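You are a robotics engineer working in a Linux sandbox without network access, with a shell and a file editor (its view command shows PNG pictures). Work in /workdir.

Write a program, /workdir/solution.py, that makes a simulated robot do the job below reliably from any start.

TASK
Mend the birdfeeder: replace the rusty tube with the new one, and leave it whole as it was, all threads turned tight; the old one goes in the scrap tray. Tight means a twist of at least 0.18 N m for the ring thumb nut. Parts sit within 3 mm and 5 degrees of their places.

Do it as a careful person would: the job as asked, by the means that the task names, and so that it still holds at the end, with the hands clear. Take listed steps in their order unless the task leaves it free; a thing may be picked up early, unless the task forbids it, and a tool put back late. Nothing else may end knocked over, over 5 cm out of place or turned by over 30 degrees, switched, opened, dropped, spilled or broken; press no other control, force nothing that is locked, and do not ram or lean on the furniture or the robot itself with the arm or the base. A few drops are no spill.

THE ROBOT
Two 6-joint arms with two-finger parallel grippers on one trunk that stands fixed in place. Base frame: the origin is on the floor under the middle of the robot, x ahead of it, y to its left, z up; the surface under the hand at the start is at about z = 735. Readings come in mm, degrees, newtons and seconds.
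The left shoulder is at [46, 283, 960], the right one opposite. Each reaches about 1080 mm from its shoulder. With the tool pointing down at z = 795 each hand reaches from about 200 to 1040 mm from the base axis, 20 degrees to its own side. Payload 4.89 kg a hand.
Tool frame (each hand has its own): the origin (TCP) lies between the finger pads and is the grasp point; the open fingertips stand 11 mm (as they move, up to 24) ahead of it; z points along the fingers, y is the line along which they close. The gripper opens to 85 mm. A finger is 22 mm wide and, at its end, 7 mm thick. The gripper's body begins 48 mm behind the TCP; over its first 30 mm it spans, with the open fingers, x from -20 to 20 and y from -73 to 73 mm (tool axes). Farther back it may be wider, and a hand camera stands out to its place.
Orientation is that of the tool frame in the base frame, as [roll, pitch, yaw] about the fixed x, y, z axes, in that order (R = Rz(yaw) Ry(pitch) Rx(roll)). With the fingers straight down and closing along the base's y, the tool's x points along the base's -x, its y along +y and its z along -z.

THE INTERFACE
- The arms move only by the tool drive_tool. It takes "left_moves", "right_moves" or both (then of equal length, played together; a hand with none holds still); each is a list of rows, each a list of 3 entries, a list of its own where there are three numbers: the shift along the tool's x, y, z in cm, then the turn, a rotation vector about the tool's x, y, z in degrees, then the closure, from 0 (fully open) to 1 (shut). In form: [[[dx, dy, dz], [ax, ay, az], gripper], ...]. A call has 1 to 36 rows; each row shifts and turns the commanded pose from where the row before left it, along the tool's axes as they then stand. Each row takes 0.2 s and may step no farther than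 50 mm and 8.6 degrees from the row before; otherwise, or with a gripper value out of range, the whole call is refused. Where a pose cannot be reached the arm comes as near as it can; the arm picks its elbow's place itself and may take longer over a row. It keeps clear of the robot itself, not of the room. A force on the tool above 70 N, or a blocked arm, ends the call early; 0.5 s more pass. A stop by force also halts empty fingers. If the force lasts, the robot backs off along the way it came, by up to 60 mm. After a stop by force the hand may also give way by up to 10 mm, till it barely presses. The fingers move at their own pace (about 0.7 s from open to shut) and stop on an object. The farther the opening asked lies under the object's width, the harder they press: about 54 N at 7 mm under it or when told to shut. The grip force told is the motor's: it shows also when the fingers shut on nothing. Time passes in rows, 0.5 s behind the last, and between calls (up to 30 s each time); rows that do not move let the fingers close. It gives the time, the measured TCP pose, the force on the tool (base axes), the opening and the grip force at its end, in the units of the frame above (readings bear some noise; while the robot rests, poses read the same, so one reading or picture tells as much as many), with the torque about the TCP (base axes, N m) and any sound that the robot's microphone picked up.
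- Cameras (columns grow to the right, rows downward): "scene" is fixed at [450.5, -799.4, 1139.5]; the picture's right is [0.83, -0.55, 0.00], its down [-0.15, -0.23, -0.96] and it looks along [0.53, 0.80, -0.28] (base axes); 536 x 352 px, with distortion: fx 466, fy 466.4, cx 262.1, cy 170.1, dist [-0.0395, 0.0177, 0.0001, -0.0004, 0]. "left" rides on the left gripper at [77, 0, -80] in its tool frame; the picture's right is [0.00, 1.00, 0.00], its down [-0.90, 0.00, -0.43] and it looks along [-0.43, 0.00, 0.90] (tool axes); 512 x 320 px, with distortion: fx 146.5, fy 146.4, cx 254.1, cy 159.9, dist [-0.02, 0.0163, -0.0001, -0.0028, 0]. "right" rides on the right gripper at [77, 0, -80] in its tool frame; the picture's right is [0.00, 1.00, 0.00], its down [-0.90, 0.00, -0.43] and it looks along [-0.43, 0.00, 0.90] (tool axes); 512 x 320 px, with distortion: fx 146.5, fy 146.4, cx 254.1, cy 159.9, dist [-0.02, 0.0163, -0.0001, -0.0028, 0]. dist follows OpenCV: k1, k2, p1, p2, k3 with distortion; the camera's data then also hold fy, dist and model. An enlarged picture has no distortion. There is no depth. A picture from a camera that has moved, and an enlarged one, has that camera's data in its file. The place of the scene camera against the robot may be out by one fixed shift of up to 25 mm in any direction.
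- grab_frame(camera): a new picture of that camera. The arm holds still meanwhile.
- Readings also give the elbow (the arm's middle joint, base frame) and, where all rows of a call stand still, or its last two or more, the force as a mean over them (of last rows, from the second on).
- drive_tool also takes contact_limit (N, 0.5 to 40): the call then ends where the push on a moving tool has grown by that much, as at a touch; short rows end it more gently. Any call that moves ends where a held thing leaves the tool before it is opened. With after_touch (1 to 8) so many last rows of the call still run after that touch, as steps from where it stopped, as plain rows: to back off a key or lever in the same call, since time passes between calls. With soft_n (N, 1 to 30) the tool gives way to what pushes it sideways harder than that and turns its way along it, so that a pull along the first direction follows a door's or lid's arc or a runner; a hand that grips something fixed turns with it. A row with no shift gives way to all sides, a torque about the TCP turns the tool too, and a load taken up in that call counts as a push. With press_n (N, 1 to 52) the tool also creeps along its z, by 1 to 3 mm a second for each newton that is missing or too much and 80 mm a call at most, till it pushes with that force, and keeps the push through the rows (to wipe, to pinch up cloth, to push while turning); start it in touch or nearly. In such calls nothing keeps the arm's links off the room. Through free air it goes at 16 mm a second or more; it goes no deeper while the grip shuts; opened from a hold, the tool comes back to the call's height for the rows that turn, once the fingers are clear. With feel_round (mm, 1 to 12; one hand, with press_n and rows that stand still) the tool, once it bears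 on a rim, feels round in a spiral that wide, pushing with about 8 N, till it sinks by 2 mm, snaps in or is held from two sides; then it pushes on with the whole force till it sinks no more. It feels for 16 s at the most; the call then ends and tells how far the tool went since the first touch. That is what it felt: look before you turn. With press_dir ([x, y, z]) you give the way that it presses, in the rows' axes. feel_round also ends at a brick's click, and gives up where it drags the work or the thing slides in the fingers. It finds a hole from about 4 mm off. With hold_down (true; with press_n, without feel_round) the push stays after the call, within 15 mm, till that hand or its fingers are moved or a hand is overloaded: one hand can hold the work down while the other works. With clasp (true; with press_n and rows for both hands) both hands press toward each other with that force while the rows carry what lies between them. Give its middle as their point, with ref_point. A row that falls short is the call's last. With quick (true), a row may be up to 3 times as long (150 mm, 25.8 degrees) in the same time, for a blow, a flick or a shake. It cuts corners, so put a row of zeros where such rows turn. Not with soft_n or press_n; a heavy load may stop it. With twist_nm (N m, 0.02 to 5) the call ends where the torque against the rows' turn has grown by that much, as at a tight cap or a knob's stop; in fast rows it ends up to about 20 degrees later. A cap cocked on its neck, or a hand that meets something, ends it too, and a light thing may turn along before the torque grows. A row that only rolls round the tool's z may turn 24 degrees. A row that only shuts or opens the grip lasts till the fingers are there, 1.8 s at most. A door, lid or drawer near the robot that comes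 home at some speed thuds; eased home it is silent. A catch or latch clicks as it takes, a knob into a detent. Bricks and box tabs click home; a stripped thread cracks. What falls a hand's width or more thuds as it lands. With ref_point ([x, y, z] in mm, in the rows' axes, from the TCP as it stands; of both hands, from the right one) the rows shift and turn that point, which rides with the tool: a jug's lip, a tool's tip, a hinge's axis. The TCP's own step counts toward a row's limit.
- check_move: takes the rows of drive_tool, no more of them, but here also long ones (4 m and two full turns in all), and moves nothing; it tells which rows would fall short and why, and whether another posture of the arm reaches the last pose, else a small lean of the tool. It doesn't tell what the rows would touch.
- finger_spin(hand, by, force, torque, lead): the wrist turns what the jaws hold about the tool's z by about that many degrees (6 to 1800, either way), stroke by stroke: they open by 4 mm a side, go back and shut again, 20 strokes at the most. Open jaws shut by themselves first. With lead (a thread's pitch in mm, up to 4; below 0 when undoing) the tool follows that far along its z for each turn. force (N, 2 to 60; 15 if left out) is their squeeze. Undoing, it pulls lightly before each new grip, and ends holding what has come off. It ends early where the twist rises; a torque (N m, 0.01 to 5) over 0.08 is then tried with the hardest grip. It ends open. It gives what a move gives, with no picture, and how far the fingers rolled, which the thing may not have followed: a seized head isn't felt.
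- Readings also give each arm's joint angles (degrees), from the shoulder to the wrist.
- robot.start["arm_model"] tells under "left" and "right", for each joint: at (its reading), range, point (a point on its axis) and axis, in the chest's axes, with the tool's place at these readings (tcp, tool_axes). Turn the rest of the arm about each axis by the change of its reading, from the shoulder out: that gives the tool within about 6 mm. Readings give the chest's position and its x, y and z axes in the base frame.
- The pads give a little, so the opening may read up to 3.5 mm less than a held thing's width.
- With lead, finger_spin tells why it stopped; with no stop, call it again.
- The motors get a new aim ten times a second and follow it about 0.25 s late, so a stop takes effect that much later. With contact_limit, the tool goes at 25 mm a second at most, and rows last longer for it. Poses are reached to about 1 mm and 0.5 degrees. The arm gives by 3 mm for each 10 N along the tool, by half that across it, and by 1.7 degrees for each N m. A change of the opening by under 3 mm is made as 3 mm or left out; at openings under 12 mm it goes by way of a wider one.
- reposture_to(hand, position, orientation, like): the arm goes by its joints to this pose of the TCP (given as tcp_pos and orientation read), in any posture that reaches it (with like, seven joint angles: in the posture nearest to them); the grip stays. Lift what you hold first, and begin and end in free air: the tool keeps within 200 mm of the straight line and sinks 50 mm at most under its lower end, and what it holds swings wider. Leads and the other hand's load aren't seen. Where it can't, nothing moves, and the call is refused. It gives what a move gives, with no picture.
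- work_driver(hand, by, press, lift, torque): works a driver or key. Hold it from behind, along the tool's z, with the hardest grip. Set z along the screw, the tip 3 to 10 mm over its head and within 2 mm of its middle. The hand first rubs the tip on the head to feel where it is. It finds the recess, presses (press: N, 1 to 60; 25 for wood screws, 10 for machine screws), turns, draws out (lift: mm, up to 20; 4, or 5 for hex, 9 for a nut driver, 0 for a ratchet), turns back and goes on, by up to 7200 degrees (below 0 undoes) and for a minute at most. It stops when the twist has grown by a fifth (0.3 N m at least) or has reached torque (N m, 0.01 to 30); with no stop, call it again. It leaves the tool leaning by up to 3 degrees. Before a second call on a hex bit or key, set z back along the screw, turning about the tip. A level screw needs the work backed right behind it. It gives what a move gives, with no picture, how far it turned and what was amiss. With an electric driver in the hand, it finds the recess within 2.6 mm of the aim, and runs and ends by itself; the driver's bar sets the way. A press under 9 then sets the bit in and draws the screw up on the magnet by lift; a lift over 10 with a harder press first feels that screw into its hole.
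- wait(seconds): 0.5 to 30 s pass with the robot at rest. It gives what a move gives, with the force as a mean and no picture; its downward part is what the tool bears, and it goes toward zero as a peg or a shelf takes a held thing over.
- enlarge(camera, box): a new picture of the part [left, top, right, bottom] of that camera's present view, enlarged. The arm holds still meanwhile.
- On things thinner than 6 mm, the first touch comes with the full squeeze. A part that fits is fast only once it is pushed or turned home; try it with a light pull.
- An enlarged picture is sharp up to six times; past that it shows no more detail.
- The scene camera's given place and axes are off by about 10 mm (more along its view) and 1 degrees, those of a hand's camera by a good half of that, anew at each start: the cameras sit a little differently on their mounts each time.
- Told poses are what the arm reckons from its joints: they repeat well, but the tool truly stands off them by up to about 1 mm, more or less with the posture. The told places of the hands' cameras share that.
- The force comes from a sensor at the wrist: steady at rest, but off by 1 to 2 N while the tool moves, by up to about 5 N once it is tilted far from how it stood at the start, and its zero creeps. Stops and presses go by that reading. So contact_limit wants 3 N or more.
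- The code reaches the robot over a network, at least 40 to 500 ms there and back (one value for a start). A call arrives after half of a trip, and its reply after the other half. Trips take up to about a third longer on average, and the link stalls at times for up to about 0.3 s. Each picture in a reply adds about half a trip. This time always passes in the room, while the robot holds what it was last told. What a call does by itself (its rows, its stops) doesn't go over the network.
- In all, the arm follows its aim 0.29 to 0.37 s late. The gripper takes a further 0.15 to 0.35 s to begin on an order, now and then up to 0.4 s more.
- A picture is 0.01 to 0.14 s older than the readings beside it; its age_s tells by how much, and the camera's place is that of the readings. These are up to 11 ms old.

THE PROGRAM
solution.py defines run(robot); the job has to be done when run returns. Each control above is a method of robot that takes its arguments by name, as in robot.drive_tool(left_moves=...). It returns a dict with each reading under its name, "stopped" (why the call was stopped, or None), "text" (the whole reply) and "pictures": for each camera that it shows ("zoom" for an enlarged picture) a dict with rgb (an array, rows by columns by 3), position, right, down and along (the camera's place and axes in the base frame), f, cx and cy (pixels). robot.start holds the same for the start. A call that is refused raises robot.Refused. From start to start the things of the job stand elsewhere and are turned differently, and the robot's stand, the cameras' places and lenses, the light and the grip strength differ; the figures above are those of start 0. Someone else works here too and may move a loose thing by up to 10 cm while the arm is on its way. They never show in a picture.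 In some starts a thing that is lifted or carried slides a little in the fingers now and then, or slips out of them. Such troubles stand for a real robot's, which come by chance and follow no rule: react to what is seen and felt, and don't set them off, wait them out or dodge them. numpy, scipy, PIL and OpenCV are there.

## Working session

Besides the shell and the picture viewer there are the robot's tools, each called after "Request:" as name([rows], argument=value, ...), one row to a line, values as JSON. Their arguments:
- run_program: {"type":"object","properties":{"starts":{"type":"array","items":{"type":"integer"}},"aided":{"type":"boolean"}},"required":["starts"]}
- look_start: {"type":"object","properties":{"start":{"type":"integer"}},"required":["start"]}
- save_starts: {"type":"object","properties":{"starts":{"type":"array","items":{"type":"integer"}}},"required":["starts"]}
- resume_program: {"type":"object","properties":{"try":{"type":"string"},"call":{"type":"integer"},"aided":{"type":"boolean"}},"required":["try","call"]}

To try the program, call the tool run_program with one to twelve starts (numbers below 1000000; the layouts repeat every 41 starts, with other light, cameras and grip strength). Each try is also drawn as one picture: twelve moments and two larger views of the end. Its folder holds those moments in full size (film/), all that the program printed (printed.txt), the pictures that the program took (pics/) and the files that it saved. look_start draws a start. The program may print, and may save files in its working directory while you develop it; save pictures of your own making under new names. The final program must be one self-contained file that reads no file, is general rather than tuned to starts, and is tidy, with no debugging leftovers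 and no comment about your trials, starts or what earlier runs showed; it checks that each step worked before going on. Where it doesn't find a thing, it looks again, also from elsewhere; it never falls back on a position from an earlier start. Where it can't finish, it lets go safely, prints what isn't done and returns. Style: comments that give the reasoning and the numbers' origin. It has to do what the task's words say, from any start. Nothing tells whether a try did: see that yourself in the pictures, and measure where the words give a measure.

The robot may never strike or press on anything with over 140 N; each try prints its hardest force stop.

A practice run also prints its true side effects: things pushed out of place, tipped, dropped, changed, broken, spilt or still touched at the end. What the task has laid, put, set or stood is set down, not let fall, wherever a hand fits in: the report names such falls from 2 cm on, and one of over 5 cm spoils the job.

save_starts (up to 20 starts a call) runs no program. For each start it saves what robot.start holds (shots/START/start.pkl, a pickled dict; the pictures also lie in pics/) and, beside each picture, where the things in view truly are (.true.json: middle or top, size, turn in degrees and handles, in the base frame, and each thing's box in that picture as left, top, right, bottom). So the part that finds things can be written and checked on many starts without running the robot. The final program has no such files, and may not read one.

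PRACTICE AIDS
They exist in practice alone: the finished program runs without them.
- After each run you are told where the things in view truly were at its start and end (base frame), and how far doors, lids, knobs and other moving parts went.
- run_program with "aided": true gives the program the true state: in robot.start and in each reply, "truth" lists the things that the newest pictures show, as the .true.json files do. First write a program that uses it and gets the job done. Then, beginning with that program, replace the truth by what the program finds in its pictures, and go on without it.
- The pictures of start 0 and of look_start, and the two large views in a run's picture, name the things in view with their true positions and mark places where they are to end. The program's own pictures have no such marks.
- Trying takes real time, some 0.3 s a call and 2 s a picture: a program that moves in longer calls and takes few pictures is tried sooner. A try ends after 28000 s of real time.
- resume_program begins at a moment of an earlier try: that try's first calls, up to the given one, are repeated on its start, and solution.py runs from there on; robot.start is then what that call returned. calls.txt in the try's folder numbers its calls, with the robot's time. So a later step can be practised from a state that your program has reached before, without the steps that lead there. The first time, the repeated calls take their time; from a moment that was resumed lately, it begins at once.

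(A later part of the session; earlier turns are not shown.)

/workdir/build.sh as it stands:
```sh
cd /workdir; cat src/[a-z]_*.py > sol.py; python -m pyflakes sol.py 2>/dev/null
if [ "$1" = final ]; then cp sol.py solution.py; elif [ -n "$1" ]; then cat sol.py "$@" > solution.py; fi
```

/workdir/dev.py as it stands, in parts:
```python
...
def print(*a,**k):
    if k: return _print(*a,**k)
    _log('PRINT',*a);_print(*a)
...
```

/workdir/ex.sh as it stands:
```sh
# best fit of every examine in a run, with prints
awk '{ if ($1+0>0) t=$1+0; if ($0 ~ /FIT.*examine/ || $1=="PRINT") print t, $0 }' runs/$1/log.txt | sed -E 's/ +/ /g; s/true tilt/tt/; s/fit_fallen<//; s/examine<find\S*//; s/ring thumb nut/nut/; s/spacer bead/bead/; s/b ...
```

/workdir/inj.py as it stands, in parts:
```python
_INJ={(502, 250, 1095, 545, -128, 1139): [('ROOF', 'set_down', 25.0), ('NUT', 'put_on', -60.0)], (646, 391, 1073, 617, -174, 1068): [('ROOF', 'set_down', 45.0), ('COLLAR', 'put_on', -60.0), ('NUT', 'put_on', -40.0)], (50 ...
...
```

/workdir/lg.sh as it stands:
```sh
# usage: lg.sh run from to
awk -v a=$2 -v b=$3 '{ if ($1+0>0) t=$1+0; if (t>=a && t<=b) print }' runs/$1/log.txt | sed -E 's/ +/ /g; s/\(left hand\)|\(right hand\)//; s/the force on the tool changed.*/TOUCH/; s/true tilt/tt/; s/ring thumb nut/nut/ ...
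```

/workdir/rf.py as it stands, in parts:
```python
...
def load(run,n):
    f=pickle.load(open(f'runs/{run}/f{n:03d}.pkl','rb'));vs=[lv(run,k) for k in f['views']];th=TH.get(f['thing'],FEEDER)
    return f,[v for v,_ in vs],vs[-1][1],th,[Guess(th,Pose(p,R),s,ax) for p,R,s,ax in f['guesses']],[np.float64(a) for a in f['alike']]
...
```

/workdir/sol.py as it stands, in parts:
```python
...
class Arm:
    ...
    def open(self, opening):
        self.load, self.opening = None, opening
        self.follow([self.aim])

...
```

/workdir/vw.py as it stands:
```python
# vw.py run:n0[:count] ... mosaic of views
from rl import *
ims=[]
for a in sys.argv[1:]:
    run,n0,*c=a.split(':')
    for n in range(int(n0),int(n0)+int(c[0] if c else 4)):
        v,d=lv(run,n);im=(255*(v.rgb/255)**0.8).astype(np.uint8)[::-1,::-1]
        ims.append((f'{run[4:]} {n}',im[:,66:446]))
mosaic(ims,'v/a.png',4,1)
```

```bash
cd /workdir && export OMP_NUM_THREADS=1 && python - <<'E'
import pickle,re
exec(open('inj.py').read().split('\n')[1])
for s in range(40):
    st=pickle.load(open(f'shots/{s}/start.pkl','rb'));k=tuple(round(x) for x in (*st['left_tcp_pos'],*st['right_tcp_pos']))
    if k in _INJ: print(s,_INJ[k])
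E
python sm.py 018 | cut -c1-420
```

```text
1 [('ROOF', 'set_down', 45.0), ('COLLAR', 'put_on', -60.0), ('NUT', 'put_on', -40.0)]
2 [('ROOF', 'set_down', 25.0), ('NUT', 'put_on', -60.0)]
3 [('NUT', 'set_down', 50.0), ('OLD_TUBE', 'scrap', 50.0), ('ROOF', 'put_on', -60.0)]
7 [('OLD_TUBE', 'scrap', 85.0), ('COLLAR', 'put_on', -45.0), ('NUT', 'put_on', -10.0)]
10 [('COLLAR', 'set_down', 30.0), ('NEW_TUBE', 'put_on', -20.0), ('BEAD', 'put_on', -50.0)]
11 [('NUT', 'set_down', 20.0), ('ROOF', 'set_down', 70.0), ('COLLAR', 'put_on', -15.0)]
12 [('COLLAR', 'set_down', 70.0), ('ROOF', 'put_on', -15.0), ('BEAD', 'put_on', -70.0)]
start1 1019s DONE Fmax 6 tight -105.7 -106.6 examines 67 | 284 INJECT ('ROOF', 'set_down', 45.0) [817.5 130.7 932.6] ; 286 heard: thud ; 286 the roof slipped from the fingers. ; 390 the rusty tube slipped from the fingers. ; 503 INJECT ('COLLAR', 'put_on', -60.0) [812.  146.1 920.7] ; 504 heard: thud ; 504 the brass collar slipped from the fingers. ; 661 INJECT ('NUT', 'put_on', -40.0) [810.  108.  937.8] ; 663 the r
start2 517s FAIL Fmax 6 tight examines 18 | 331 INJECT ('ROOF', 'set_down', 25.0) [833.5 120.5 933.4] ; 333 the roof slipped from the fingers. ; 510 Stopped: the roof lies where no hand gets at it. Not done: put on the roof, put on the spacer bead, put on the
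start3 783s DONE Fmax 6 tight -103.3 -104.9 examines 41 | 214 INJECT ('NUT', 'set_down', 50.0) [699.5 100.6 936.5] ; 216 heard: thud ; 216 the ring thumb nut slipped from the fingers. ; 355 INJECT ('OLD_TUBE', 'scrap', 50.0) [751.7  50.4 956.7] ; 356 heard: thud ; 356 the rusty tube slipped from the fingers. ; 495 INJECT ('ROOF', 'put_on', -60.0) [707.5 140.1 932.7] ; 497 the roof slipped from the fingers. ; 551 the 
start5 588s DONE Fmax 6 tight -109.6 -110.5 examines 12 | 
start7 1049s DONE Fmax 6 tight -109.8 -112.6 examines 58 | 354 INJECT ('OLD_TUBE', 'scrap', 85.0) [802.2 -33.4 957.1] ; 355 heard: thud ; 355 the rusty tube slipped from the fingers. ; 513 INJECT ('COLLAR', 'put_on', -45.0) [770.6  14.4 920.9] ; 515 the brass collar slipped from the fingers. ; 605 the brass collar does not stand where it was set down. ; 741 INJECT ('NUT', 'put_on', -10.0) [790.8  48.6 937.8] ; 742 he
start10 886s DONE Fmax 6 tight 106.2 107.0 examines 54 | 335 INJECT ('COLLAR', 'set_down', 30.0) [781.7 -73.9 921. ] ; 337 the brass collar slipped from the fingers. ; 426 the new tube is not where it was. ; 505 INJECT ('NEW_TUBE', 'put_on', -20.0) [782.3 -31.  956.9] ; 506 heard: thud ; 506 the new tube slipped from the fingers. ; 636 INJECT ('BEAD', 'put_on', -50.0) [755.7 -74.7 920.4] ; 638 heard: thud ; 638 the s
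start11 665s FAIL Fmax 4 tight examines 51 | 251 INJECT ('NUT', 'set_down', 20.0) [680.2 150.5 936. ] ; 253 heard: thud ; 253 the ring thumb nut slipped from the fingers. ; 346 INJECT ('ROOF', 'set_down', 70.0) [706.7 220.5 934.1] ; 347 the roof slipped from the fingers. ; 499 INJECT ('COLLAR', 'put_on', -15.0) [690.  139.3 921.7] ; 500 the brass collar slipped from the fingers. ; 659 Stopped: too many moves went wro
start12 835s FAIL Fmax 5 tight examines 32 | 316 INJECT ('COLLAR', 'set_down', 70.0) [685.   75.2 921.8] ; 318 heard: thud ; 318 the brass collar slipped from the fingers. ; 394 the rusty tube slipped from the fingers. ; 514 FEEL row 1 (left hand): it sank and bears again, or is held from two sides; the commanded pose  ; 537 INJECT ('ROOF', 'put_on', -15.0) [739.3  41.4 931.5] ; 538 the roof slipped from the fingers.
```

```bash
cd /workdir && for d in runs/01[3-8]_start*; do awk -v d=${d#runs/} '/INJECT/{inj=1} { if ($1+0>0) {p3=p2;p2=p1;p1=$0} } /slipped/{ if(!inj) {print d, $4,$5,$6; print "    " substr(p2,1,175)}; inj=0}' $d/log.txt; done | sed -E 's/ +/ /g; s/F \[[^]]*\] Mz \S+//' | cut -c1-170
```

```text
015_start12 the new tube
 368.8 l probe<lower<put_on n26 [744.7 50.9 826.6] [-179.8 35.1 160.3]  w 52.8 3.0 j -1.4 
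015_start37 the brass collar
 328.3 r travel<set_down<park n8 [692.3 2.8 921.5] [ 179.8 0. -172.2]  w 0.0 12.6 j 15.8 row 6 (right hand): the held thing left the too
015_start5 the ring thumb
 201.0 l travel<set_down<park n23 [643.7 150.5 936.5] [179.7 0.2 179.8]  w 0.0 32.9 j 12.6 row 22 (left hand): the held thing left the tool;
015_start5 the ring thumb
 457.0 l move<set_down<park n3 [631.4 164.1 837.6] [-179.7 -55.1 -81.2]  w 0.0 25.6 j 91.9 row 3 (left hand): the held thing left the to
016_start13 the roof slipped
 304.1 l travel<set_down<park n6 [650.9 244. 934.4] [-179.9 0.6 171.2]  w 0.0 29.7 j -4.8 row 5 (left hand): the held thing left the to
016_start37 the roof slipped
 307.2 r move<rise<take n5 [851.1 -49.9 933.1] [ 179.9 -0.1 -165. ]  w 0.0 38.6 j 1.2 row 5 (right hand): the held thing left the tool
016_start5 the ring thumb
 198.9 l move<set_down<park n3 [646. 101.9 858. ] [-180. 0. 160.1]  w 0.0 32.9 j -3.0 row 3 (left hand): the held thing left the tool; t
017_start13 the new tube
 473.4 l move<rise<take n10 [786.4 192.6 900.6] [-170.8 -50.5 -76.7]  w 33.6 1.6 j 110.3 row 9 (left hand): the held thing left the t
018_start1 the rusty tube
 388.4 r move<rise<take n10 [845.9 98.4 920.3] [-179.9 34.8 -150. ]  w 42.2 0.3 j -4.6 row 8 (right hand): the held thing left the to
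018_start1 the ring thumb
 785.2 l move<rise<take n11 [694.3 140.4 854.5] [179.9 -0.1 143. ]  w 0.0 33.9 j -24.3 row 6 (left hand): the held thing left the too
018_start12 the rusty tube
 391.1 l move<rise<take n10 [745.4 51.7 887.1] [179.9 34.8 164.8]  w 37.6 1.6 j 3.1 row 6 (left hand): the held thing left the tool;
018_start12 the roof slipped
 637.7 l move<rise<take n9 [677.7 72. 931.3] [176.7 13.3 171.1]  w 0.0 40.2 j 11.4 row 7 (left hand): the held thing left the tool;awk: fatal: cannot open file `runs/014_start2/log.txt' for reading: No such file or directory
```

```bash
cd /workdir && python mkinj.py 2:ROOF:set_down:25 2:NUT:put_on:-60 11:NUT:set_down:20 11:ROOF:set_down:70 11:COLLAR:put_on:-15 12:COLLAR:set_down:70 12:ROOF:put_on:-15 12:BEAD:put_on:-70 14:ROOF:set_down:3 14:BEAD:set_down:10 16:BEAD:set_down:45 16:COLLAR:set_down:10 16:NEW_TUBE:put_on:-50 18:NUT:set_down:5 18:BEAD:put_on:-25 18:OLD_TUBE:scrap:20 19:ROOF:set_down:35 19:NEW_TUBE:put_on:-80 19:BEAD:put_on:-5 20:COLLAR:set_down:20 20:ROOF:put_on:-30 20:NUT:put_on:-25 && sh build.sh dev.py inj.py
```

```text
8
```

Request:
run_program(starts=[2,11,12,14,16,18,19,20], aided=true)

```text
start 2: the program ran to its end; ended at 2198 s after 1285 calls; force stops 0; side effects: none; picture: runs/019_start2/film.png
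truly, at the start (base frame, mm): new tube middle [860.0, 270.0, 771.0], turned -18.0 degrees; feeder roof middle [850.0, 100.0, 844.0], turned -90.0 degrees; spacer bead middle [850.0, 100.0, 866.0], turned -90.0 degrees; ring thumb nut middle [850.0, 100.0, 893.0], turned -90.0 degrees; rusty tube middle [850.0, 100.0, 782.0], turned -90.0 degrees; scrap top [875.0, -190.0, 739.0], turned -90.0 degrees
truly, at the end (base frame, mm): new tube middle [850.0, 100.0, 782.0], turned -29.0 degrees; feeder roof middle [850.0, 99.0, 844.0], turned 132.0 degrees; spacer bead middle [849.0, 99.0, 866.0], turned -98.0 degrees; ring thumb nut middle [850.0, 100.0, 893.0], turned -119.0 degrees; rusty tube middle [875.0, -190.0, 775.0], turned -110.0 degrees; scrap top [875.0, -190.0, 739.0], turned -90.0 degrees
Trying again: the roof slipped from the fingers.
Trying again: the pictures disagree about the roof.
Trying again: the pictures disagree about the roof.
Trying again: the fingers missed the roof.
Trying again: the fingers missed the roof.
Trying again: the roof is not where it was.
Trying again: the roof is not where it was.
Trying again: the ring thumb nut slipped from the fingers.
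Done: the feeder is whole with its new tube, and the rusty one is in the tray.

start 11: the program ran to its end; ended at 816 s after 466 calls; force stops 0; side effects: none; picture: runs/019_start11/film.png
truly, at the start (base frame, mm): new tube middle [581.0, 294.0, 771.0], turned -166.0 degrees; feeder roof middle [700.0, 150.0, 844.0], turned -90.0 degrees; spacer bead middle [700.0, 150.0, 866.0], turned -90.0 degrees; ring thumb nut middle [700.0, 150.0, 893.0], turned -90.0 degrees; rusty tube middle [700.0, 150.0, 782.0], turned -90.0 degrees; scrap top [725.0, -140.0, 739.0], turned -90.0 degrees; scrap tray middle [725.0, -140.0, 752.0], turned -90.0 degrees; leaflet middle [928.0, 423.0, 868.0], turned -93.0 degrees; birdfeeder dish middle [700.0, 150.0, 809.0], turned -90.0 degrees
truly, at the end (base frame, mm): new tube middle [700.0, 150.0, 782.0], turned -176.0 degrees; feeder roof middle [700.0, 150.0, 844.0], turned -105.0 degrees; spacer bead middle [700.0, 150.0, 866.0], turned -100.0 degrees; ring thumb nut middle [700.0, 150.0, 893.0], turned 61.0 degrees; rusty tube middle [724.0, -139.0, 775.0], turned -109.0 degrees; scrap top [725.0, -140.0, 739.0], turned -90.0 degrees
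Trying again: the ring thumb nut slipped from the fingers.
Trying again: the roof slipped from the fingers.
Trying again: the brass collar slipped from the fingers.
Done: the feeder is whole with its new tube, and the rusty one is in the tray.

start 12: the program ran to its end; ended at 1910 s after 937 calls; force stops 0; side effects: none; picture: runs/019_start12/film.png
truly, at the start (base frame, mm): new tube middle [700.0, 249.0, 771.0], turned 111.0 degrees; feeder roof middle [750.0, 50.0, 844.0], turned -90.0 degrees; spacer bead middle [750.0, 50.0, 866.0], turned -90.0 degrees; ring thumb nut middle [750.0, 50.0, 893.0], turned -90.0 degrees; rusty tube middle [750.0, 50.0, 782.0], turned -90.0 degrees; scrap top [775.0, -240.0, 739.0], turned -90.0 degrees; scrap tray middle [775.0, -240.0, 752.0], turned -90.0 degrees
truly, at the end (base frame, mm): new tube middle [750.0, 50.0, 782.0], turned -177.0 degrees; feeder roof middle [750.0, 49.0, 844.0], turned 106.0 degrees; spacer bead middle [749.0, 50.0, 866.0], turned -69.0 degrees; ring thumb nut middle [750.0, 50.0, 893.0], turned -130.0 degrees; rusty tube middle [775.0, -240.0, 775.0], turned -110.0 degrees; scrap top [775.0, -240.0, 739.0], turned -90.0 degrees
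Trying again: the spacer bead slipped from the fingers.
Trying again: the brass collar slipped from the fingers.
Trying again: the roof slipped from the fingers.
Trying again: the pictures disagree about the roof.
Trying again: the pictures disagree about the roof.
Trying again: the pictures disagree about the roof.
Trying again: the roof is not where it was.
Trying again: the pictures disagree about the roof.
Trying again: the pictures disagree about the roof.
Trying again: the spacer bead slipped from the fingers.
Trying again: the new tube slipped from the fingers.
Stopped: too many moves went wrong. Not done: .

start 14: the program ran to its end; ended at 698 s after 434 calls; force stops 0; side effects: none; picture: runs/019_start14/film.png
truly, at the start (base frame, mm): new tube middle [780.0, 185.0, 771.0], turned 148.0 degrees; feeder roof middle [800.0, 0.0, 844.0], turned -90.0 degrees; spacer bead middle [800.0, 0.0, 866.0], turned -90.0 degrees; ring thumb nut middle [800.0, 0.0, 893.0], turned -90.0 degrees; rusty tube middle [800.0, 0.0, 782.0], turned -90.0 degrees; scrap top [825.0, -290.0, 739.0], turned -90.0 degrees; scrap tray middle [825.0, -290.0, 752.0], turned -90.0 degrees
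truly, at the end (base frame, mm): new tube middle [801.0, 0.0, 782.0], turned 137.0 degrees; feeder roof middle [801.0, 0.0, 844.0], turned -105.0 degrees; spacer bead middle [801.0, 1.0, 866.0], turned 75.0 degrees; ring thumb nut middle [801.0, 0.0, 893.0], turned -132.0 degrees; rusty tube middle [825.0, -290.0, 775.0], turned -109.0 degrees; scrap top [825.0, -290.0, 739.0], turned -90.0 degrees
Trying again: the spacer bead slipped from the fingers.
Trying again: the roof slipped from the fingers.
Done: the feeder is whole with its new tube, and the rusty one is in the tray.

start 16: the program ran to its end; ended at 858 s after 519 calls; force stops 0; side effects: none; picture: runs/019_start16/film.png
truly, at the start (base frame, mm): new tube middle [887.0, 212.0, 771.0], turned -47.0 degrees; feeder roof middle [750.0, 100.0, 844.0], turned -90.0 degrees; spacer bead middle [750.0, 100.0, 866.0], turned -90.0 degrees; ring thumb nut middle [750.0, 100.0, 893.0], turned -90.0 degrees; rusty tube middle [750.0, 100.0, 782.0], turned -90.0 degrees; scrap top [775.0, -190.0, 739.0], turned -90.0 degrees
truly, at the end (base frame, mm): new tube middle [750.0, 99.0, 782.0], turned 17.0 degrees; feeder roof middle [750.0, 100.0, 844.0], turned -90.0 degrees; spacer bead middle [750.0, 99.0, 866.0], turned 157.0 degrees; ring thumb nut middle [750.0, 100.0, 893.0], turned -120.0 degrees; rusty tube middle [775.0, -190.0, 775.0], turned -110.0 degrees; scrap top [775.0, -190.0, 739.0], turned -90.0 degrees
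Trying again: the spacer bead slipped from the fingers.
Trying again: the brass collar slipped from the fingers.
Trying again: the new tube slipped from the fingers.
Trying again: the spacer bead is not where it was.
Done: the feeder is whole with its new tube, and the rusty one is in the tray.

start 18: the program ran to its end; ended at 901 s after 542 calls; force stops 0; side effects: none; picture: runs/019_start18/film.png
truly, at the start (base frame, mm): new tube middle [667.0, 108.0, 771.0], turned -67.0 degrees; feeder roof middle [750.0, -50.0, 844.0], turned -90.0 degrees; spacer bead middle [750.0, -50.0, 866.0], turned -90.0 degrees; ring thumb nut middle [750.0, -50.0, 893.0], turned -90.0 degrees; rusty tube middle [750.0, -50.0, 782.0], turned -90.0 degrees; scrap top [775.0, -340.0, 739.0], turned -90.0 degrees; scrap tray middle [775.0, -340.0, 752.0], turned -90.0 degrees
truly, at the end (base frame, mm): new tube middle [750.0, -50.0, 782.0], turned -77.0 degrees; feeder roof middle [750.0, -50.0, 844.0], turned -90.0 degrees; spacer bead middle [750.0, -50.0, 866.0], turned 4.0 degrees; ring thumb nut middle [750.0, -50.0, 893.0], turned -139.0 degrees; rusty tube middle [773.0, -340.0, 775.0], turned -57.0 degrees; scrap top [775.0, -340.0, 739.0], turned -90.0 degrees
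Trying again: the ring thumb nut slipped from the fingers.
Trying again: the brass collar slipped from the fingers.
Trying again: the rusty tube slipped from the fingers.
Trying again: the spacer bead slipped from the fingers.
Trying again: the ring thumb nut slipped from the fingers.
Done: the feeder is whole with its new tube, and the rusty one is in the tray.

start 19: the program ran to its end; ended at 1118 s after 611 calls; force stops 0; side effects: none; picture: runs/019_start19/film.png
truly, at the start (base frame, mm): new tube middle [690.0, 310.0, 771.0], turned 20.0 degrees; feeder roof middle [700.0, 100.0, 844.0], turned -90.0 degrees; spacer bead middle [700.0, 100.0, 866.0], turned -90.0 degrees; ring thumb nut middle [700.0, 100.0, 893.0], turned -90.0 degrees; rusty tube middle [700.0, 100.0, 782.0], turned -90.0 degrees; scrap top [725.0, -190.0, 739.0], turned -90.0 degrees; birdfeeder dish middle [700.0, 100.0, 809.0], turned -90.0 degrees; scrap tray middle [725.0, -190.0, 752.0], turned -90.0 degrees
truly, at the end (base frame, mm): new tube middle [700.0, 100.0, 782.0], turned -59.0 degrees; feeder roof middle [701.0, 100.0, 844.0], turned 27.0 degrees; spacer bead middle [700.0, 100.0, 866.0], turned 127.0 degrees; ring thumb nut middle [700.0, 100.0, 893.0], turned -129.0 degrees; rusty tube middle [724.0, -189.0, 775.0], turned -110.0 degrees; scrap top [725.0, -190.0, 739.0], turned -90.0 degrees
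Trying again: the roof slipped from the fingers.
Trying again: the rusty tube slipped from the fingers.
Trying again: the new tube slipped from the fingers.
Trying again: the pictures disagree about the roof.
Trying again: the pictures disagree about the roof.
Trying again: the spacer bead slipped from the fingers.
Trying again: the ring thumb nut is not where it was.
Done: the feeder is whole with its new tube, and the rusty one is in the tray.

start 20: the program ran to its end; ended at 1253 s after 684 calls; force stops 0; side effects: nf roof was dropped, not set down; nf collar was dropped, not set down; nf nut was dropped, not set down; picture: runs/019_start20/film.png
truly, at the start (base frame, mm): new tube middle [699.0, 300.0, 771.0], turned -7.0 degrees; brass collar middle [700.0, 0.0, 820.0], turned -90.0 degrees; feeder roof middle [700.0, 0.0, 844.0], turned -90.0 degrees; spacer bead middle [700.0, 0.0, 866.0], turned -90.0 degrees; ring thumb nut middle [700.0, 0.0, 893.0], turned -90.0 degrees; rusty tube middle [700.0, 0.0, 782.0], turned -90.0 degrees; scrap top [725.0, -290.0, 739.0], turned -90.0 degrees; scrap tray middle [725.0, -290.0, 752.0], turned -90.0 degrees
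truly, at the end (base frame, mm): new tube middle [700.0, 0.0, 782.0], turned -27.0 degrees; brass collar middle [700.0, 0.0, 820.0], turned 151.0 degrees; feeder roof middle [700.0, -1.0, 844.0], turned 68.0 degrees; spacer bead middle [700.0, -1.0, 866.0], turned -77.0 degrees; ring thumb nut middle [700.0, 0.0, 893.0], turned 50.0 degrees; rusty tube middle [724.0, -290.0, 775.0], turned -122.0 degrees; scrap top [725.0, -290.0, 739.0], turned -90.0 degrees
Trying again: the brass collar slipped from the fingers.
Trying again: the brass collar does not stand where it was set down.
Trying again: the roof slipped from the fingers.
Trying again: the ring thumb nut slipped from the fingers.
Done: the feeder is whole with its new tube, and the rusty one is in the tray.
```

```bash
cd /workdir && python sm.py 019 | cut -c1-900
```

```text
start2 2198s DONE Fmax 6 tight -105.5 -106.0 examines 740 | 304 INJECT ('ROOF', 'set_down', 25.0) [835.  120.5 932.4] ; 306 the roof slipped from the fingers. ; 506 the pictures disagree about the roof. ; 551 the pictures disagree about the roof. ; 637 the fingers missed the roof. ; 847 the fingers missed the roof. ; 1238 the roof is not where it was. ; 1756 the roof is not where it was. ; 1920 INJECT ('NUT', 'put_on', -60.0) [790.9 114.5 937. ] ; 1922 the ring thumb nut slipped from the fingers.
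start11 815s DONE Fmax 5 tight -106.6 -107.5 examines 51 | 257 INJECT ('NUT', 'set_down', 20.0) [680.2 149.8 936.8] ; 259 heard: thud ; 259 the ring thumb nut slipped from the fingers. ; 360 INJECT ('ROOF', 'set_down', 70.0) [648.  104.2 932.7] ; 361 the roof slipped from the fingers. ; 503 INJECT ('COLLAR', 'put_on', -15.0) [685.1 155.1 923.4] ; 504 the brass collar slipped from the fingers.
start12 1910s FAIL Fmax 5 tight -110.3 -111.3 examines 263 | 256 the spacer bead slipped from the fingers. ; 341 INJECT ('COLLAR', 'set_down', 70.0) [684.1  76.1 921.5] ; 343 heard: thud ; 343 the brass collar slipped from the fingers. ; 523 INJECT ('ROOF', 'put_on', -15.0) [739.1  40.4 933. ] ; 525 the roof slipped from the fingers. ; 861 the pictures disagree about the roof. ; 943 the pictures disagree about the roof. ; 1020 the pictures disagree about the roof. ; 1090 the roof is not where it was. ; 1150 the pictures disagree about the roof. ; 1230 the pictures disagree about the roof. ; 1381 INJECT ('BEAD', 'put_on', -70.0) [690.8  84.4 918.8] ; 1382 heard: thud ; 1382 the spacer bead slipped from the fingers. ; 1539 heard: thud ; 1541 the new tube slipped from the fingers. ; 1904 Stopped: too many moves went wrong. Not done: .
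start14 698s DONE Fmax 8 tight -110.5 -111.1 examines 10 | 251 INJECT ('BEAD', 'set_down', 10.0) [790.7   5.4 918.8] ; 252 heard: thud ; 252 the spacer bead slipped from the fingers. ; 306 INJECT ('ROOF', 'set_down', 3.0) [797.1  -1.3 933.4] ; 308 the roof slipped from the fingers.
start16 858s DONE Fmax 7 tight -104.1 -105.1 examines 61 | 226 INJECT ('BEAD', 'set_down', 45.0) [711.8 123.  918.8] ; 228 heard: thud ; 228 the spacer bead slipped from the fingers. ; 397 INJECT ('COLLAR', 'set_down', 10.0) [742.2  94.5 922.1] ; 398 the brass collar slipped from the fingers. ; 489 INJECT ('NEW_TUBE', 'put_on', -50.0) [784.9 132.1 956.1] ; 490 heard: thud ; 490 the new tube slipped from the fingers. ; 652 the spacer bead is not where it was.
start18 901s DONE Fmax 5 tight -112.8 -114.1 examines 68 | 230 INJECT ('NUT', 'set_down', 5.0) [745.2 -49.9 936.4] ; 232 heard: thud ; 232 the ring thumb nut slipped from the fingers. ; 406 heard: thud ; 407 the brass collar slipped from the fingers. ; 445 INJECT ('OLD_TUBE', 'scrap', 20.0) [747.1 -72.1 956.9] ; 446 heard: thud ; 446 the rusty tube slipped from the fingers. ; 581 INJECT ('BEAD', 'put_on', -25.0) [726.3 -51.4 920. ] ; 583 heard: thud ; 583 the spacer bead slipped from the fingers. ; 688 the ring thumb nut slipped from the fingers.
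start19 1118s DONE Fmax 16 tight -112.6 -113.8 examines 74 | 302 INJECT ('ROOF', 'set_down', 35.0) [675.3 125.  932.9] ; 303 the roof slipped from the fingers. ; 374 the rusty tube slipped from the fingers. ; 444 INJECT ('NEW_TUBE', 'put_on', -80.0) [693.8 180.9 957.3] ; 445 heard: thud ; 445 the new tube slipped from the fingers. ; 566 F16 put_on<step ; 566 FEEL  the left tool went since the first touch: [0.6, -1.6, 0.0] ; 632 the pictures disagree about the roof. ; 694 the pictures disagree about the roof. ; 844 INJECT ('BEAD', 'put_on', -5.0) [697.2  97.  918.6] ; 846 heard: thud ; 846 the spacer bead slipped from the fingers. ; 938 the ring thumb nut is not where it was.
start20 1253s DONE Fmax 5 tight -106.1 -106.7 examines 145 | 295 INJECT ('COLLAR', 'set_down', 20.0) [681.5  -5.7 922.1] ; 297 the brass collar slipped from the fingers. ; 486 the brass collar does not stand where it was set down. ; 560 INJECT ('ROOF', 'put_on', -30.0) [677.4  20.9 932.9] ; 561 the roof slipped from the fingers. ; 985 INJECT ('NUT', 'put_on', -25.0) [675.8   0.4 937.1] ; 986 heard: thud ; 986 the ring thumb nut slipped from the fingers.
```

```bash
cd /workdir && sh ex.sh 019_start2 | cut -c1-130
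```

```text
100.4 FIT v20+3  new tube [860.1 271. 735. ] tilt 0.0 yaw 0 match 0.74 err [0.1 1. 0. ] tt 0 yaw -18.0 #5
304 PRINT INJECT ('ROOF', 'set_down', 25.0) [835. 120.5 932.4]
305.7 PRINT the roof slipped from the fingers.
319.9 FIT v45+3  roof [761.8 199.7 762.5] tilt 31.8 yaw -130 match 0.97 err [-14.8 0.2 21.8] tt 148 yaw 144.0 #44
506.4 PRINT the pictures disagree about the roof.
520.1 FIT v82+3  roof [761. 199.6 764. ] tilt 148.2 yaw 168 match 0.95 err [-0.4 1.2 -1.3] tt 148 yaw 144.0 #86
551.4 PRINT the pictures disagree about the roof.
568.5 FIT v92+3  roof [760.9 199.9 764.2] tilt 148.2 yaw 38 match 0.95 err [-0.5 1.4 -1.1] tt 148 yaw 144.0 #103
637.1 PRINT the fingers missed the roof.
648.5 FIT v106+3  roof [494.8 -279.4 1036.2] tilt 77.1 yaw -145 match 0.72 err [-167.2 -197.4 289.4] tt 0 yaw 114.0 #132
662.8 FIT v110+3  roof [462.8 -276.4 1068.4] tilt 15.1 yaw -20 match 0.72 err [-209.5 -192.4 332.4] tt 0 yaw 114.0 #137
678.5 FIT v115+3  roof [469.1 -276. 1062.3] tilt 15.0 yaw -124 match 0.73 err [-203.2 -192.1 326.4] tt 0 yaw 114.0 #152
694.9 FIT v120+3  roof [431.3 -275.6 1100.4] tilt 14.5 yaw 89 match 0.36 err [-241.3 -193.1 364.5] tt 0 yaw 114.0 #166
708.2 FIT v124+2  roof [472.9 -279.9 1027.6] tilt 117.8 yaw 150 match 0.57 err [-190.3 -197.1 270.8] tt 0 yaw 114.0 #168
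723.9 FIT v128+3  roof [459.6 -268.5 1057.6] tilt 158.9 yaw -89 match 0.47 err [-215. -189.5 294. ] tt 0 yaw 114.0 #184
747.3 FIT v134+3  roof [666. -58. 735.] tilt 0.0 yaw 0 match 0.00 err [-10. 26. -0.5] tt 0 yaw 114.0 #189
766.7 FIT v139+3  roof [670. -86. 735.] tilt 0.0 yaw 0 match 0.00 err [-6. -2. -0.5] tt 0 yaw 114.0 #200
780.8 FIT v144+3  roof [513.1 -286. 1020.5] tilt 79.7 yaw 84 match 0.75 err [-148.7 -201.9 273. ] tt 0 yaw 114.0 #216
795.8 FIT v148+3  roof [479.4 -285.6 1023.7] tilt 48.0 yaw -106 match 0.90 err [-202.7 -192.7 283.4] tt 0 yaw 114.0 #224
807.5 FIT v152+2  roof [550.9 -299.4 1007.7] tilt 10.7 yaw 47 match 0.63 err [-122.4 -215.8 271.9] tt 0 yaw 114.0 #239
832.7 FIT v158+3  roof [676.3 -84.2 735. ] tilt 0.0 yaw 0 match 1.00 err [0.3 -0.2 -0.5] tt 0 yaw 114.0 #244
846.7 PRINT the fingers missed the roof.
858.1 FIT v166+3  roof [501.7 -277.1 1023.9] tilt 84.2 yaw -97 match 0.76 err [-159.9 -194.1 275.4] tt 0 yaw 114.0 #255
873.3 FIT v170+3  roof [480.4 -285.3 1040.7] tilt 85.8 yaw -101 match 0.58 err [-181.5 -204.6 291.7] tt 0 yaw 114.0 #264
889.3 FIT v176+2  roof [480.6 -274.5 1032.5] tilt 80.4 yaw -70 match 0.48 err [-209.5 -192.8 284.9] tt 0 yaw 114.0 #276
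902.8 FIT v180+3  roof [464.1 -292.6 1029. ] tilt 52.6 yaw 15 match 0.74 err [-220.6 -216.1 287.8] tt 0 yaw 114.0 #290
915 FIT v184+2  roof [475. -289.5 1020.9] tilt 46.5 yaw 102 match 0.80 err [-210.4 -210.1 280.9] tt 0 yaw 114.0 #294
929 FIT v188+3  roof [486.5 -272.3 1047.7] tilt 11.5 yaw 109 match 0.85 err [-186.7 -188. 312. ] tt 0 yaw 114.0 #313
948.7 FIT v193+3  roof [666. -58. 735.] tilt 0.0 yaw 0 match 0.00 err [-10. 26. -0.5] tt 0 yaw 114.0 #314
966.2 FIT v198+3  roof [670. -86. 735.] tilt 0.0 yaw 0 match 0.00 err [-6. -2. -0.5] tt 0 yaw 114.0 #325
978.5 FIT v203+3  roof [518.3 -284.3 1020.6] tilt 76.4 yaw -109 match 0.69 err [-143.7 -200.8 274. ] tt 0 yaw 114.0 #340
990.7 FIT v207+3  roof [476.9 -281.3 1030. ] tilt 132.0 yaw 96 match 0.84 err [-192.8 -206. 270.3] tt 0 yaw 114.0 #354
1003.6 FIT v212+2  roof [495.4 -276.1 1044.5] tilt 10.4 yaw -98 match 0.79 err [-179.1 -190. 308.7] tt 0 yaw 114.0 #362
1032.6 FIT v219+3  roof [911.5 189.5 831.6] tilt 136.7 yaw 115 match 0.52 err [227.8 267.3 71. ] tt 0 yaw 114.0 #370
1051.6 FIT v224+3  roof [670. -86. 735.] tilt 0.0 yaw 0 match 0.00 err [-6. -2. -0.5] tt 0 yaw 114.0 #380
1069.5 FIT v229+3  roof [666. -58. 735.] tilt 0.0 yaw 0 match 0.00 err [-10. 26. -0.5] tt 0 yaw 114.0 #391
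1082.8 FIT v234+3  roof [530.4 -284. 1016.8] tilt 70.2 yaw -96 match 0.62 err [-131.9 -200.1 271.7] tt 0 yaw 114.0 #403
1096.7 FIT v238+3  roof [450.2 -289.2 1053.4] tilt 100.4 yaw 27 match 0.56 err [-214.4 -213.8 300.7] tt 0 yaw 114.0 #422
1119.2 FIT v244+3  roof [484.1 -271.8 1036.1] tilt 16.8 yaw 171 match 0.81 err [-196.1 -188.3 299.9] tt 0 yaw 114.0 #430
1132.8 FIT v248+3  roof [824. -300.9 715.9] tilt 91.9 yaw 91 match 0.37 err [133.5 -216.7 -34.6] tt 0 yaw 114.0 #437
1144 FIT v252+2  roof [699.5 -301.4 844.6] tilt 11.1 yaw -24 match 0.66 err [26.3 -217.6 108.8] tt 0 yaw 114.0 #449
1164.3 FIT v257+3  roof [477.4 -280. 1042.4] tilt 42.7 yaw -71 match 1.00 err [-205. -203.5 303. ] tt 0 yaw 114.0 #459
1185.4 FIT v263+2  roof [474.3 -269.4 1042.4] tilt 19.5 yaw -69 match 0.85 err [-206.5 -184.5 306.1] tt 0 yaw 114.0 #470
1198.1 FIT v266+3  roof [530.4 -274. 1014.7] tilt 12.9 yaw 22 match 0.77 err [-145.2 -193.2 278.8] tt 0 yaw 114.0 #484
1217.7 FIT v272+2  roof [482.7 -272. 1024.9] tilt 38.1 yaw -71 match 0.86 err [-201.6 -184.9 286.3] tt 0 yaw 114.0 #500
1238.4 PRINT the roof is not where it was.
1251 FIT v278+3  roof [981.1 256.4 805.9] tilt 60.0 yaw -55 match 0.54 err [314.3 349. 63.2] tt 0 yaw 114.0 #505
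1272 FIT v283+3  roof [694. -58. 735.] tilt 0.0 yaw 0 match 0.00 err [18. 26. -0.5] tt 0 yaw 114.0 #513
1295.8 FIT v290+3  roof [666. -58. 735.] tilt 0.0 yaw 0 match 0.00 err [-10. 26. -0.5] tt 0 yaw 114.0 #524
1309.8 FIT v295+3  roof [501.9 -276.7 1039.9] tilt 12.9 yaw 94 match 0.99 err [-172.3 -190. 304.1] tt 0 yaw 114.0 #539
1325.1 FIT v299+3  roof [529.7 -294.5 999.1] tilt 93.2 yaw -110 match 0.32 err [-132.7 -215.5 248.3] tt 0 yaw 114.0 #551
1341.2 FIT v304+2  roof [499.3 -276.7 1041.8] tilt 11.2 yaw 67 match 0.81 err [-175.2 -190.4 306. ] tt 0 yaw 114.0 #559
1353.9 FIT v307+3  roof [532.3 -283.8 997.1] tilt 93.4 yaw -85 match 0.26 err [-129.2 -199.2 246.3] tt 0 yaw 114.0 #571
1378.2 FIT v313+3  roof [666. -86. 735.] tilt 0.0 yaw 0 match 0.00 err [-10. -2. -0.5] tt 0 yaw 114.0 #579
1391.2 FIT v318+2  roof [572.6 -307. 982.7] tilt 4.6 yaw -66 match 0.69 err [-102.3 -223. 247.2] tt 0 yaw 114.0 #597
1413.5 FIT v324+2  roof [475.4 -282.4 1045.3] tilt 135.0 yaw -152 match 1.00 err [-194. -190.5 285. ] tt 0 yaw 114.0 #610
1425.5 FIT v327+2  roof [489. -287.2 1016.7] tilt 53.2 yaw 153 match 1.00 err [-194.9 -211.7 275.4] tt 0 yaw 114.0 #613
1439.5 FIT v331+3  roof [486.9 -271.9 1034.3] tilt 17.2 yaw 127 match 0.84 err [-193.3 -188.8 298.2] tt 0 yaw 114.0 #633
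1454.5 FIT v335+3  roof [815.1 -289.3 713.1] tilt 12.5 yaw 115 match 0.18 err [139.5 -202.2 -22.7] tt 0 yaw 114.0 #635
1467 FIT v339+2  roof [461.8 -295.8 1042.9] tilt 134.4 yaw -3 match 0.70 err [-206.6 -204.8 282.7] tt 0 yaw 114.0 #654
1486.6 FIT v342+3  roof [908.3 186.3 833.7] tilt 134.6 yaw -170 match 0.53 err [224.6 263.4 73.5] tt 0 yaw 114.0 #665
1506.2 FIT v347+3  roof [498. -266.9 993.1] tilt 64.9 yaw -137 match 0.06 err [-181.3 -195.7 249.3] tt 0 yaw 114.0 #672
1528.3 FIT v352+3  roof [662. -58. 735.] tilt 0.0 yaw 0 match 0.00 err [-14. 26. -0.5] tt 0 yaw 114.0 #678
1542.7 FIT v357+3  roof [522.4 -280.1 1023.8] tilt 69.8 yaw 80 match 0.67 err [-140. -195.7 278.8] tt 0 yaw 114.0 #692
1558.1 FIT v361+3  roof [435.1 -285.5 1063.9] tilt 102.3 yaw -166 match 0.52 err [-228.7 -208.7 310.8] tt 0 yaw 114.0 #703
1581.1 FIT v367+3  roof [484.9 -273.5 1024.4] tilt 117.0 yaw 101 match 0.81 err [-178.2 -188.4 267.8] tt 0 yaw 114.0 #720
1600.6 FIT v371+3  roof [675.2 -82.9 735. ] tilt 0.0 yaw 0 match 0.38 err [-0.8 1.1 -0.5] tt 0 yaw 114.0 #722
1626.2 FIT v375+2  roof [914. -238. 735.] tilt 0.0 yaw 0 match 0.00 err [238. -154. -0.5] tt 0 yaw 114.0 #733
1674.6 FIT v384+3  roof [466. -284.8 1019.9] tilt 144.6 yaw 93 match 0.63 err [-201.7 -199.5 258.1] tt 0 yaw 114.0 #745
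1691.5 FIT v388+2  roof [752.3 -457.1 826.4] tilt 52.2 yaw 13 match 0.24 err [76.5 -384.6 85.3] tt 0 yaw 114.0 #763
1709.2 FIT v391+3  roof [675.8 -83.6 735. ] tilt 0.0 yaw 0 match 0.29 err [-0.2 0.4 -0.5] tt 0 yaw 114.0 #766
1739.9 FIT v397+2  roof [616.8 -542.2 715.5] tilt 67.6 yaw -24 match 0.21 err [-60.5 -471.5 -29. ] tt 0 yaw 114.0 #780
1756.5 PRINT the roof is not where it was.
1772 FIT v401+3  roof [814.1 112.8 729.6] tilt 36.5 yaw 42 match 0.53 err [146.2 194.1 -8.8] tt 0 yaw 114.0 #798
1801.3 FIT v406+3  roof [1032.1 274.8 792.2] tilt 104.0 yaw 177 match 0.33 err [370. 356.8 38.7] tt 0 yaw 114.0 #808
1838.8 FIT v413+3  roof [676.2 -84.3 735. ] tilt 0.0 yaw 0 match 0.88 err [0.2 -0.3 -0.5] tt 0 yaw 114.0 #811
1920.3 PRINT INJECT ('NUT', 'put_on', -60.0) [790.9 114.5 937. ]
1922.3 PRINT the nut slipped from the fingers.
1938.7 FIT v434+3  nut [849.4 100.5 873. ] tilt 0.0 yaw -0 match 0.00 err [221.4 -2.5 145.1] tt 90 yaw -11.0 #831
1968.5 FIT v439+3  nut [624. 83.7 748.2] tilt 90.5 yaw -11 match 0.95 err [-0.2 0.5 -0. ] tt 90 yaw -11.0 #851
2194.1 PRINT Done: the feeder is whole with its new tube, and the rusty one is in the tray.
```

```bash
cd /workdir && export OMP_NUM_THREADS=1 && sh lg.sh 019_start2 568 640 | grep -v "travel<" | grep -v fit_fallen | cut -c1-175; python vw.py 019_start2:100:8 019_start2:134:4
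```

```text
 FIT v92+3 examine<find<recover roof [846.3 96.4 830. ] tilt 0.0 yaw 0 match 0.12 err [77.3 -102.6 91.5] tt 148 yaw 144.0 #102
 FIT v96+0 see<confirm<recover nut [694.3 138.6 735. ] tilt 0.0 yaw 169 match 0.85 err [0.3 0.6 0.1] tt 0 yaw 170.0 #113
 FIT v97+0 see<moved<take roof [761.4 199.8 766. ] tilt 148.1 yaw -122 match 0.97 err [0. 1.5 0.6] tt 148 yaw 144.0 #114
 591.6 l move<take<step n4 [810.5 261.6 806.1] [-126.8 15.6 124.7] F [0.3 2.4 -0.6] Mz 0.21 w 40.5 0.0 j -84.6 
 FIT v98+0 see<moved<take roof [761.1 196.6 766. ] tilt 148.1 yaw -121 match 0.78 err [-0.3 -1.5 0.6] tt 148 yaw 144.0 #115
 593.3 l move<settle<take n1 [809.3 259.3 804.6] [-125.2 14.8 126.4] F [0.8 2.6 -0.5] Mz 0.2 w 40.5 0.1 j -83.7 
 595.6 l probe<take<step n7 [792.9 241.1 787.8] [-125.1 14.8 126.4] F [0.6 2.5 -0.3] Mz 0.2 w 40.5 0.0 j -83.0 
 FIT v99+0 see<moved<take roof [761.2 197.2 766. ] tilt 148.1 yaw -121 match 0.70 err [-0.2 -0.9 0.6] tt 148 yaw 144.0 #116
 598.3 l close<take<step n1 [792.7 241.2 787.8] [-125. 14.8 126.4] F [0.2 2.6 0.3] Mz 0.21 w 8.1 52.5 j -83.0 
 600.3 l probe<take<step n5 [806.8 256.6 801.4] [-125.2 14.7 126.4] F [0.8 2.4 -1.6] Mz 0.15 w 8.1 52.5 j -83.5 
 603.4 l move<rise<take n10 [805.3 256.2 947.5] [-130.5 17.6 125. ] F [0.3 2.5 -1.5] Mz 0.19 w 8.1 53.0 j -83.6 
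 604.9 l move<rise<travel n1 [805.6 256.2 953.8] [-130.5 17.6 125. ] F [0.8 2.6 -1.9] Mz 0.15 w 8.1 53.1 j -83.6 
 611.5 l move<set_down<park n3 [656.2 -100. 890.5] [124.4 1.9 136.2] F [0.9 -2. 0.9] Mz 0.25 w 8.1 53.0 j 3.6 
 FIT v100+0 see_load<set_down<park roof [721.8 -69.1 838.1] tilt 42.1 yaw 25 match 0.62 err [29.7 7.8 -13.2] tt 43 yaw 121.0 #117
 FIT v100+0 see_load<set_down<park roof [708. -73.5 844.3] tilt 42.4 yaw 40 match 0.67 err [15.6 3.7 -7. ] tt 43 yaw 121.0 #118
 613.5 l move<set_down<park n1 [641.3 -102.7 898.1] [124.1 0.2 133.5] F [1.1 -2.4 0.8] Mz 0.27 w 8.1 53.0 j 0.5 
 619.3 l probe<set_down<park n24 [641.4 -103.2 809.6] [123.8 0.2 133.5] F [0.1 -2.7 3.6] Mz 0.29 w 8.1 52.7 j 0.7 
 620.9 l open<release<set_down n1 [641.4 -102.9 808.2] [123.9 0.1 132.9] F [1.2 -2.8 1.4] Mz 0.34 w 40.0 0.6 j -0.3 
 622.5 l move<withdraw<set_down n3 [614.4 -128.1 833.9] [123.8 0.2 132.9] F [1. -2.2 1.7] Mz 0.25 w 40.0 0.0 j 4.5 
 FIT v101+0 see<set_down<park roof [676.6 -84.1 735. ] tilt 0.0 yaw 40 match 1.00 err [0.6 -0.1 -0.5] tt 0 yaw 114.0 #119
 624.7 l move<rise<travel n3 [614.1 -128.4 915.3] [123.9 0.3 133.3] F [1.3 -2.2 1.8] Mz 0.29 w 45.9 0.1 j 5.2 
 FIT v102+0 see<moved<take roof [676.1 -84.1 735. ] tilt 0.0 yaw 40 match 1.00 err [0.1 -0.1 -0.5] tt 0 yaw 114.0 #120
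 627.6 l move<take<step n9 [614.1 -128.4 915.4] [123.8 0.3 133.3] F [1.4 -2. 1.5] Mz 0.27 w 45.9 0.0 j 5.3 
 FIT v103+0 see<moved<take roof [676.1 -84.2 735. ] tilt 0.0 yaw 40 match 1.00 err [0.1 -0.2 -0.5] tt 0 yaw 114.0 #121
 629.3 l move<settle<take n10 [614.7 -128.2 914.3] [124.3 0.2 133.3] F [1. -2.2 1.6] Mz 0.23 w 45.9 0.1 j 5.0 
 630.5 l move<settle<take n10 [614.6 -128.2 914.4] [124.3 0.2 133.3] F [0.9 -2.1 1.9] Mz 0.22 w 45.9 0.1 j 5.0 
 631.6 l move<settle<take n10 [614.6 -128.2 914.4] [124.3 0.2 133.3] F [0.9 -1.8 1.7] Mz 0.22 w 45.9 0.0 j 5.0 
 632.8 l probe<take<step n32 [614.6 -128.2 914.4] [124.3 0.2 133.3] F [1.1 -1.9 1.8] Mz 0.23 w 45.9 0.1 j 5.0 
 FIT v104+0 see<moved<take roof [676.5 -84.2 735. ] tilt 0.0 yaw 40 match 0.99 err [0.5 -0.2 -0.5] tt 0 yaw 114.0 #122
 635.1 l close<take<step n1 [614.6 -128.2 914.4] [124.3 0.2 133.3] F [1.3 -2.3 1.7] Mz 0.28 w 0.0 42.9 j 5.0 
 637.1 l open<take<step n1 [614.6 -128.2 914.4] [124.3 0.2 133.3] F [0.9 -2. 1.4] Mz 0.22 w 46.4 0.1 j 5.0 
PRINT Trying again: the fingers missed the roof.
 638.3 l move<withdraw<let_go n3 [614.6 -128.2 914.4] [124.3 0.2 133.3] F [1. -2. 1.7] Mz 0.24 w 46.4 0.0 j 5.0 
 639.4 l move<rise<travel n1 [614.6 -128.2 914.4] [124.3 0.2 133.3] F [1.1 -2.1 1.5] Mz 0.24 w 46.4 0.1 j 5.0 
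```

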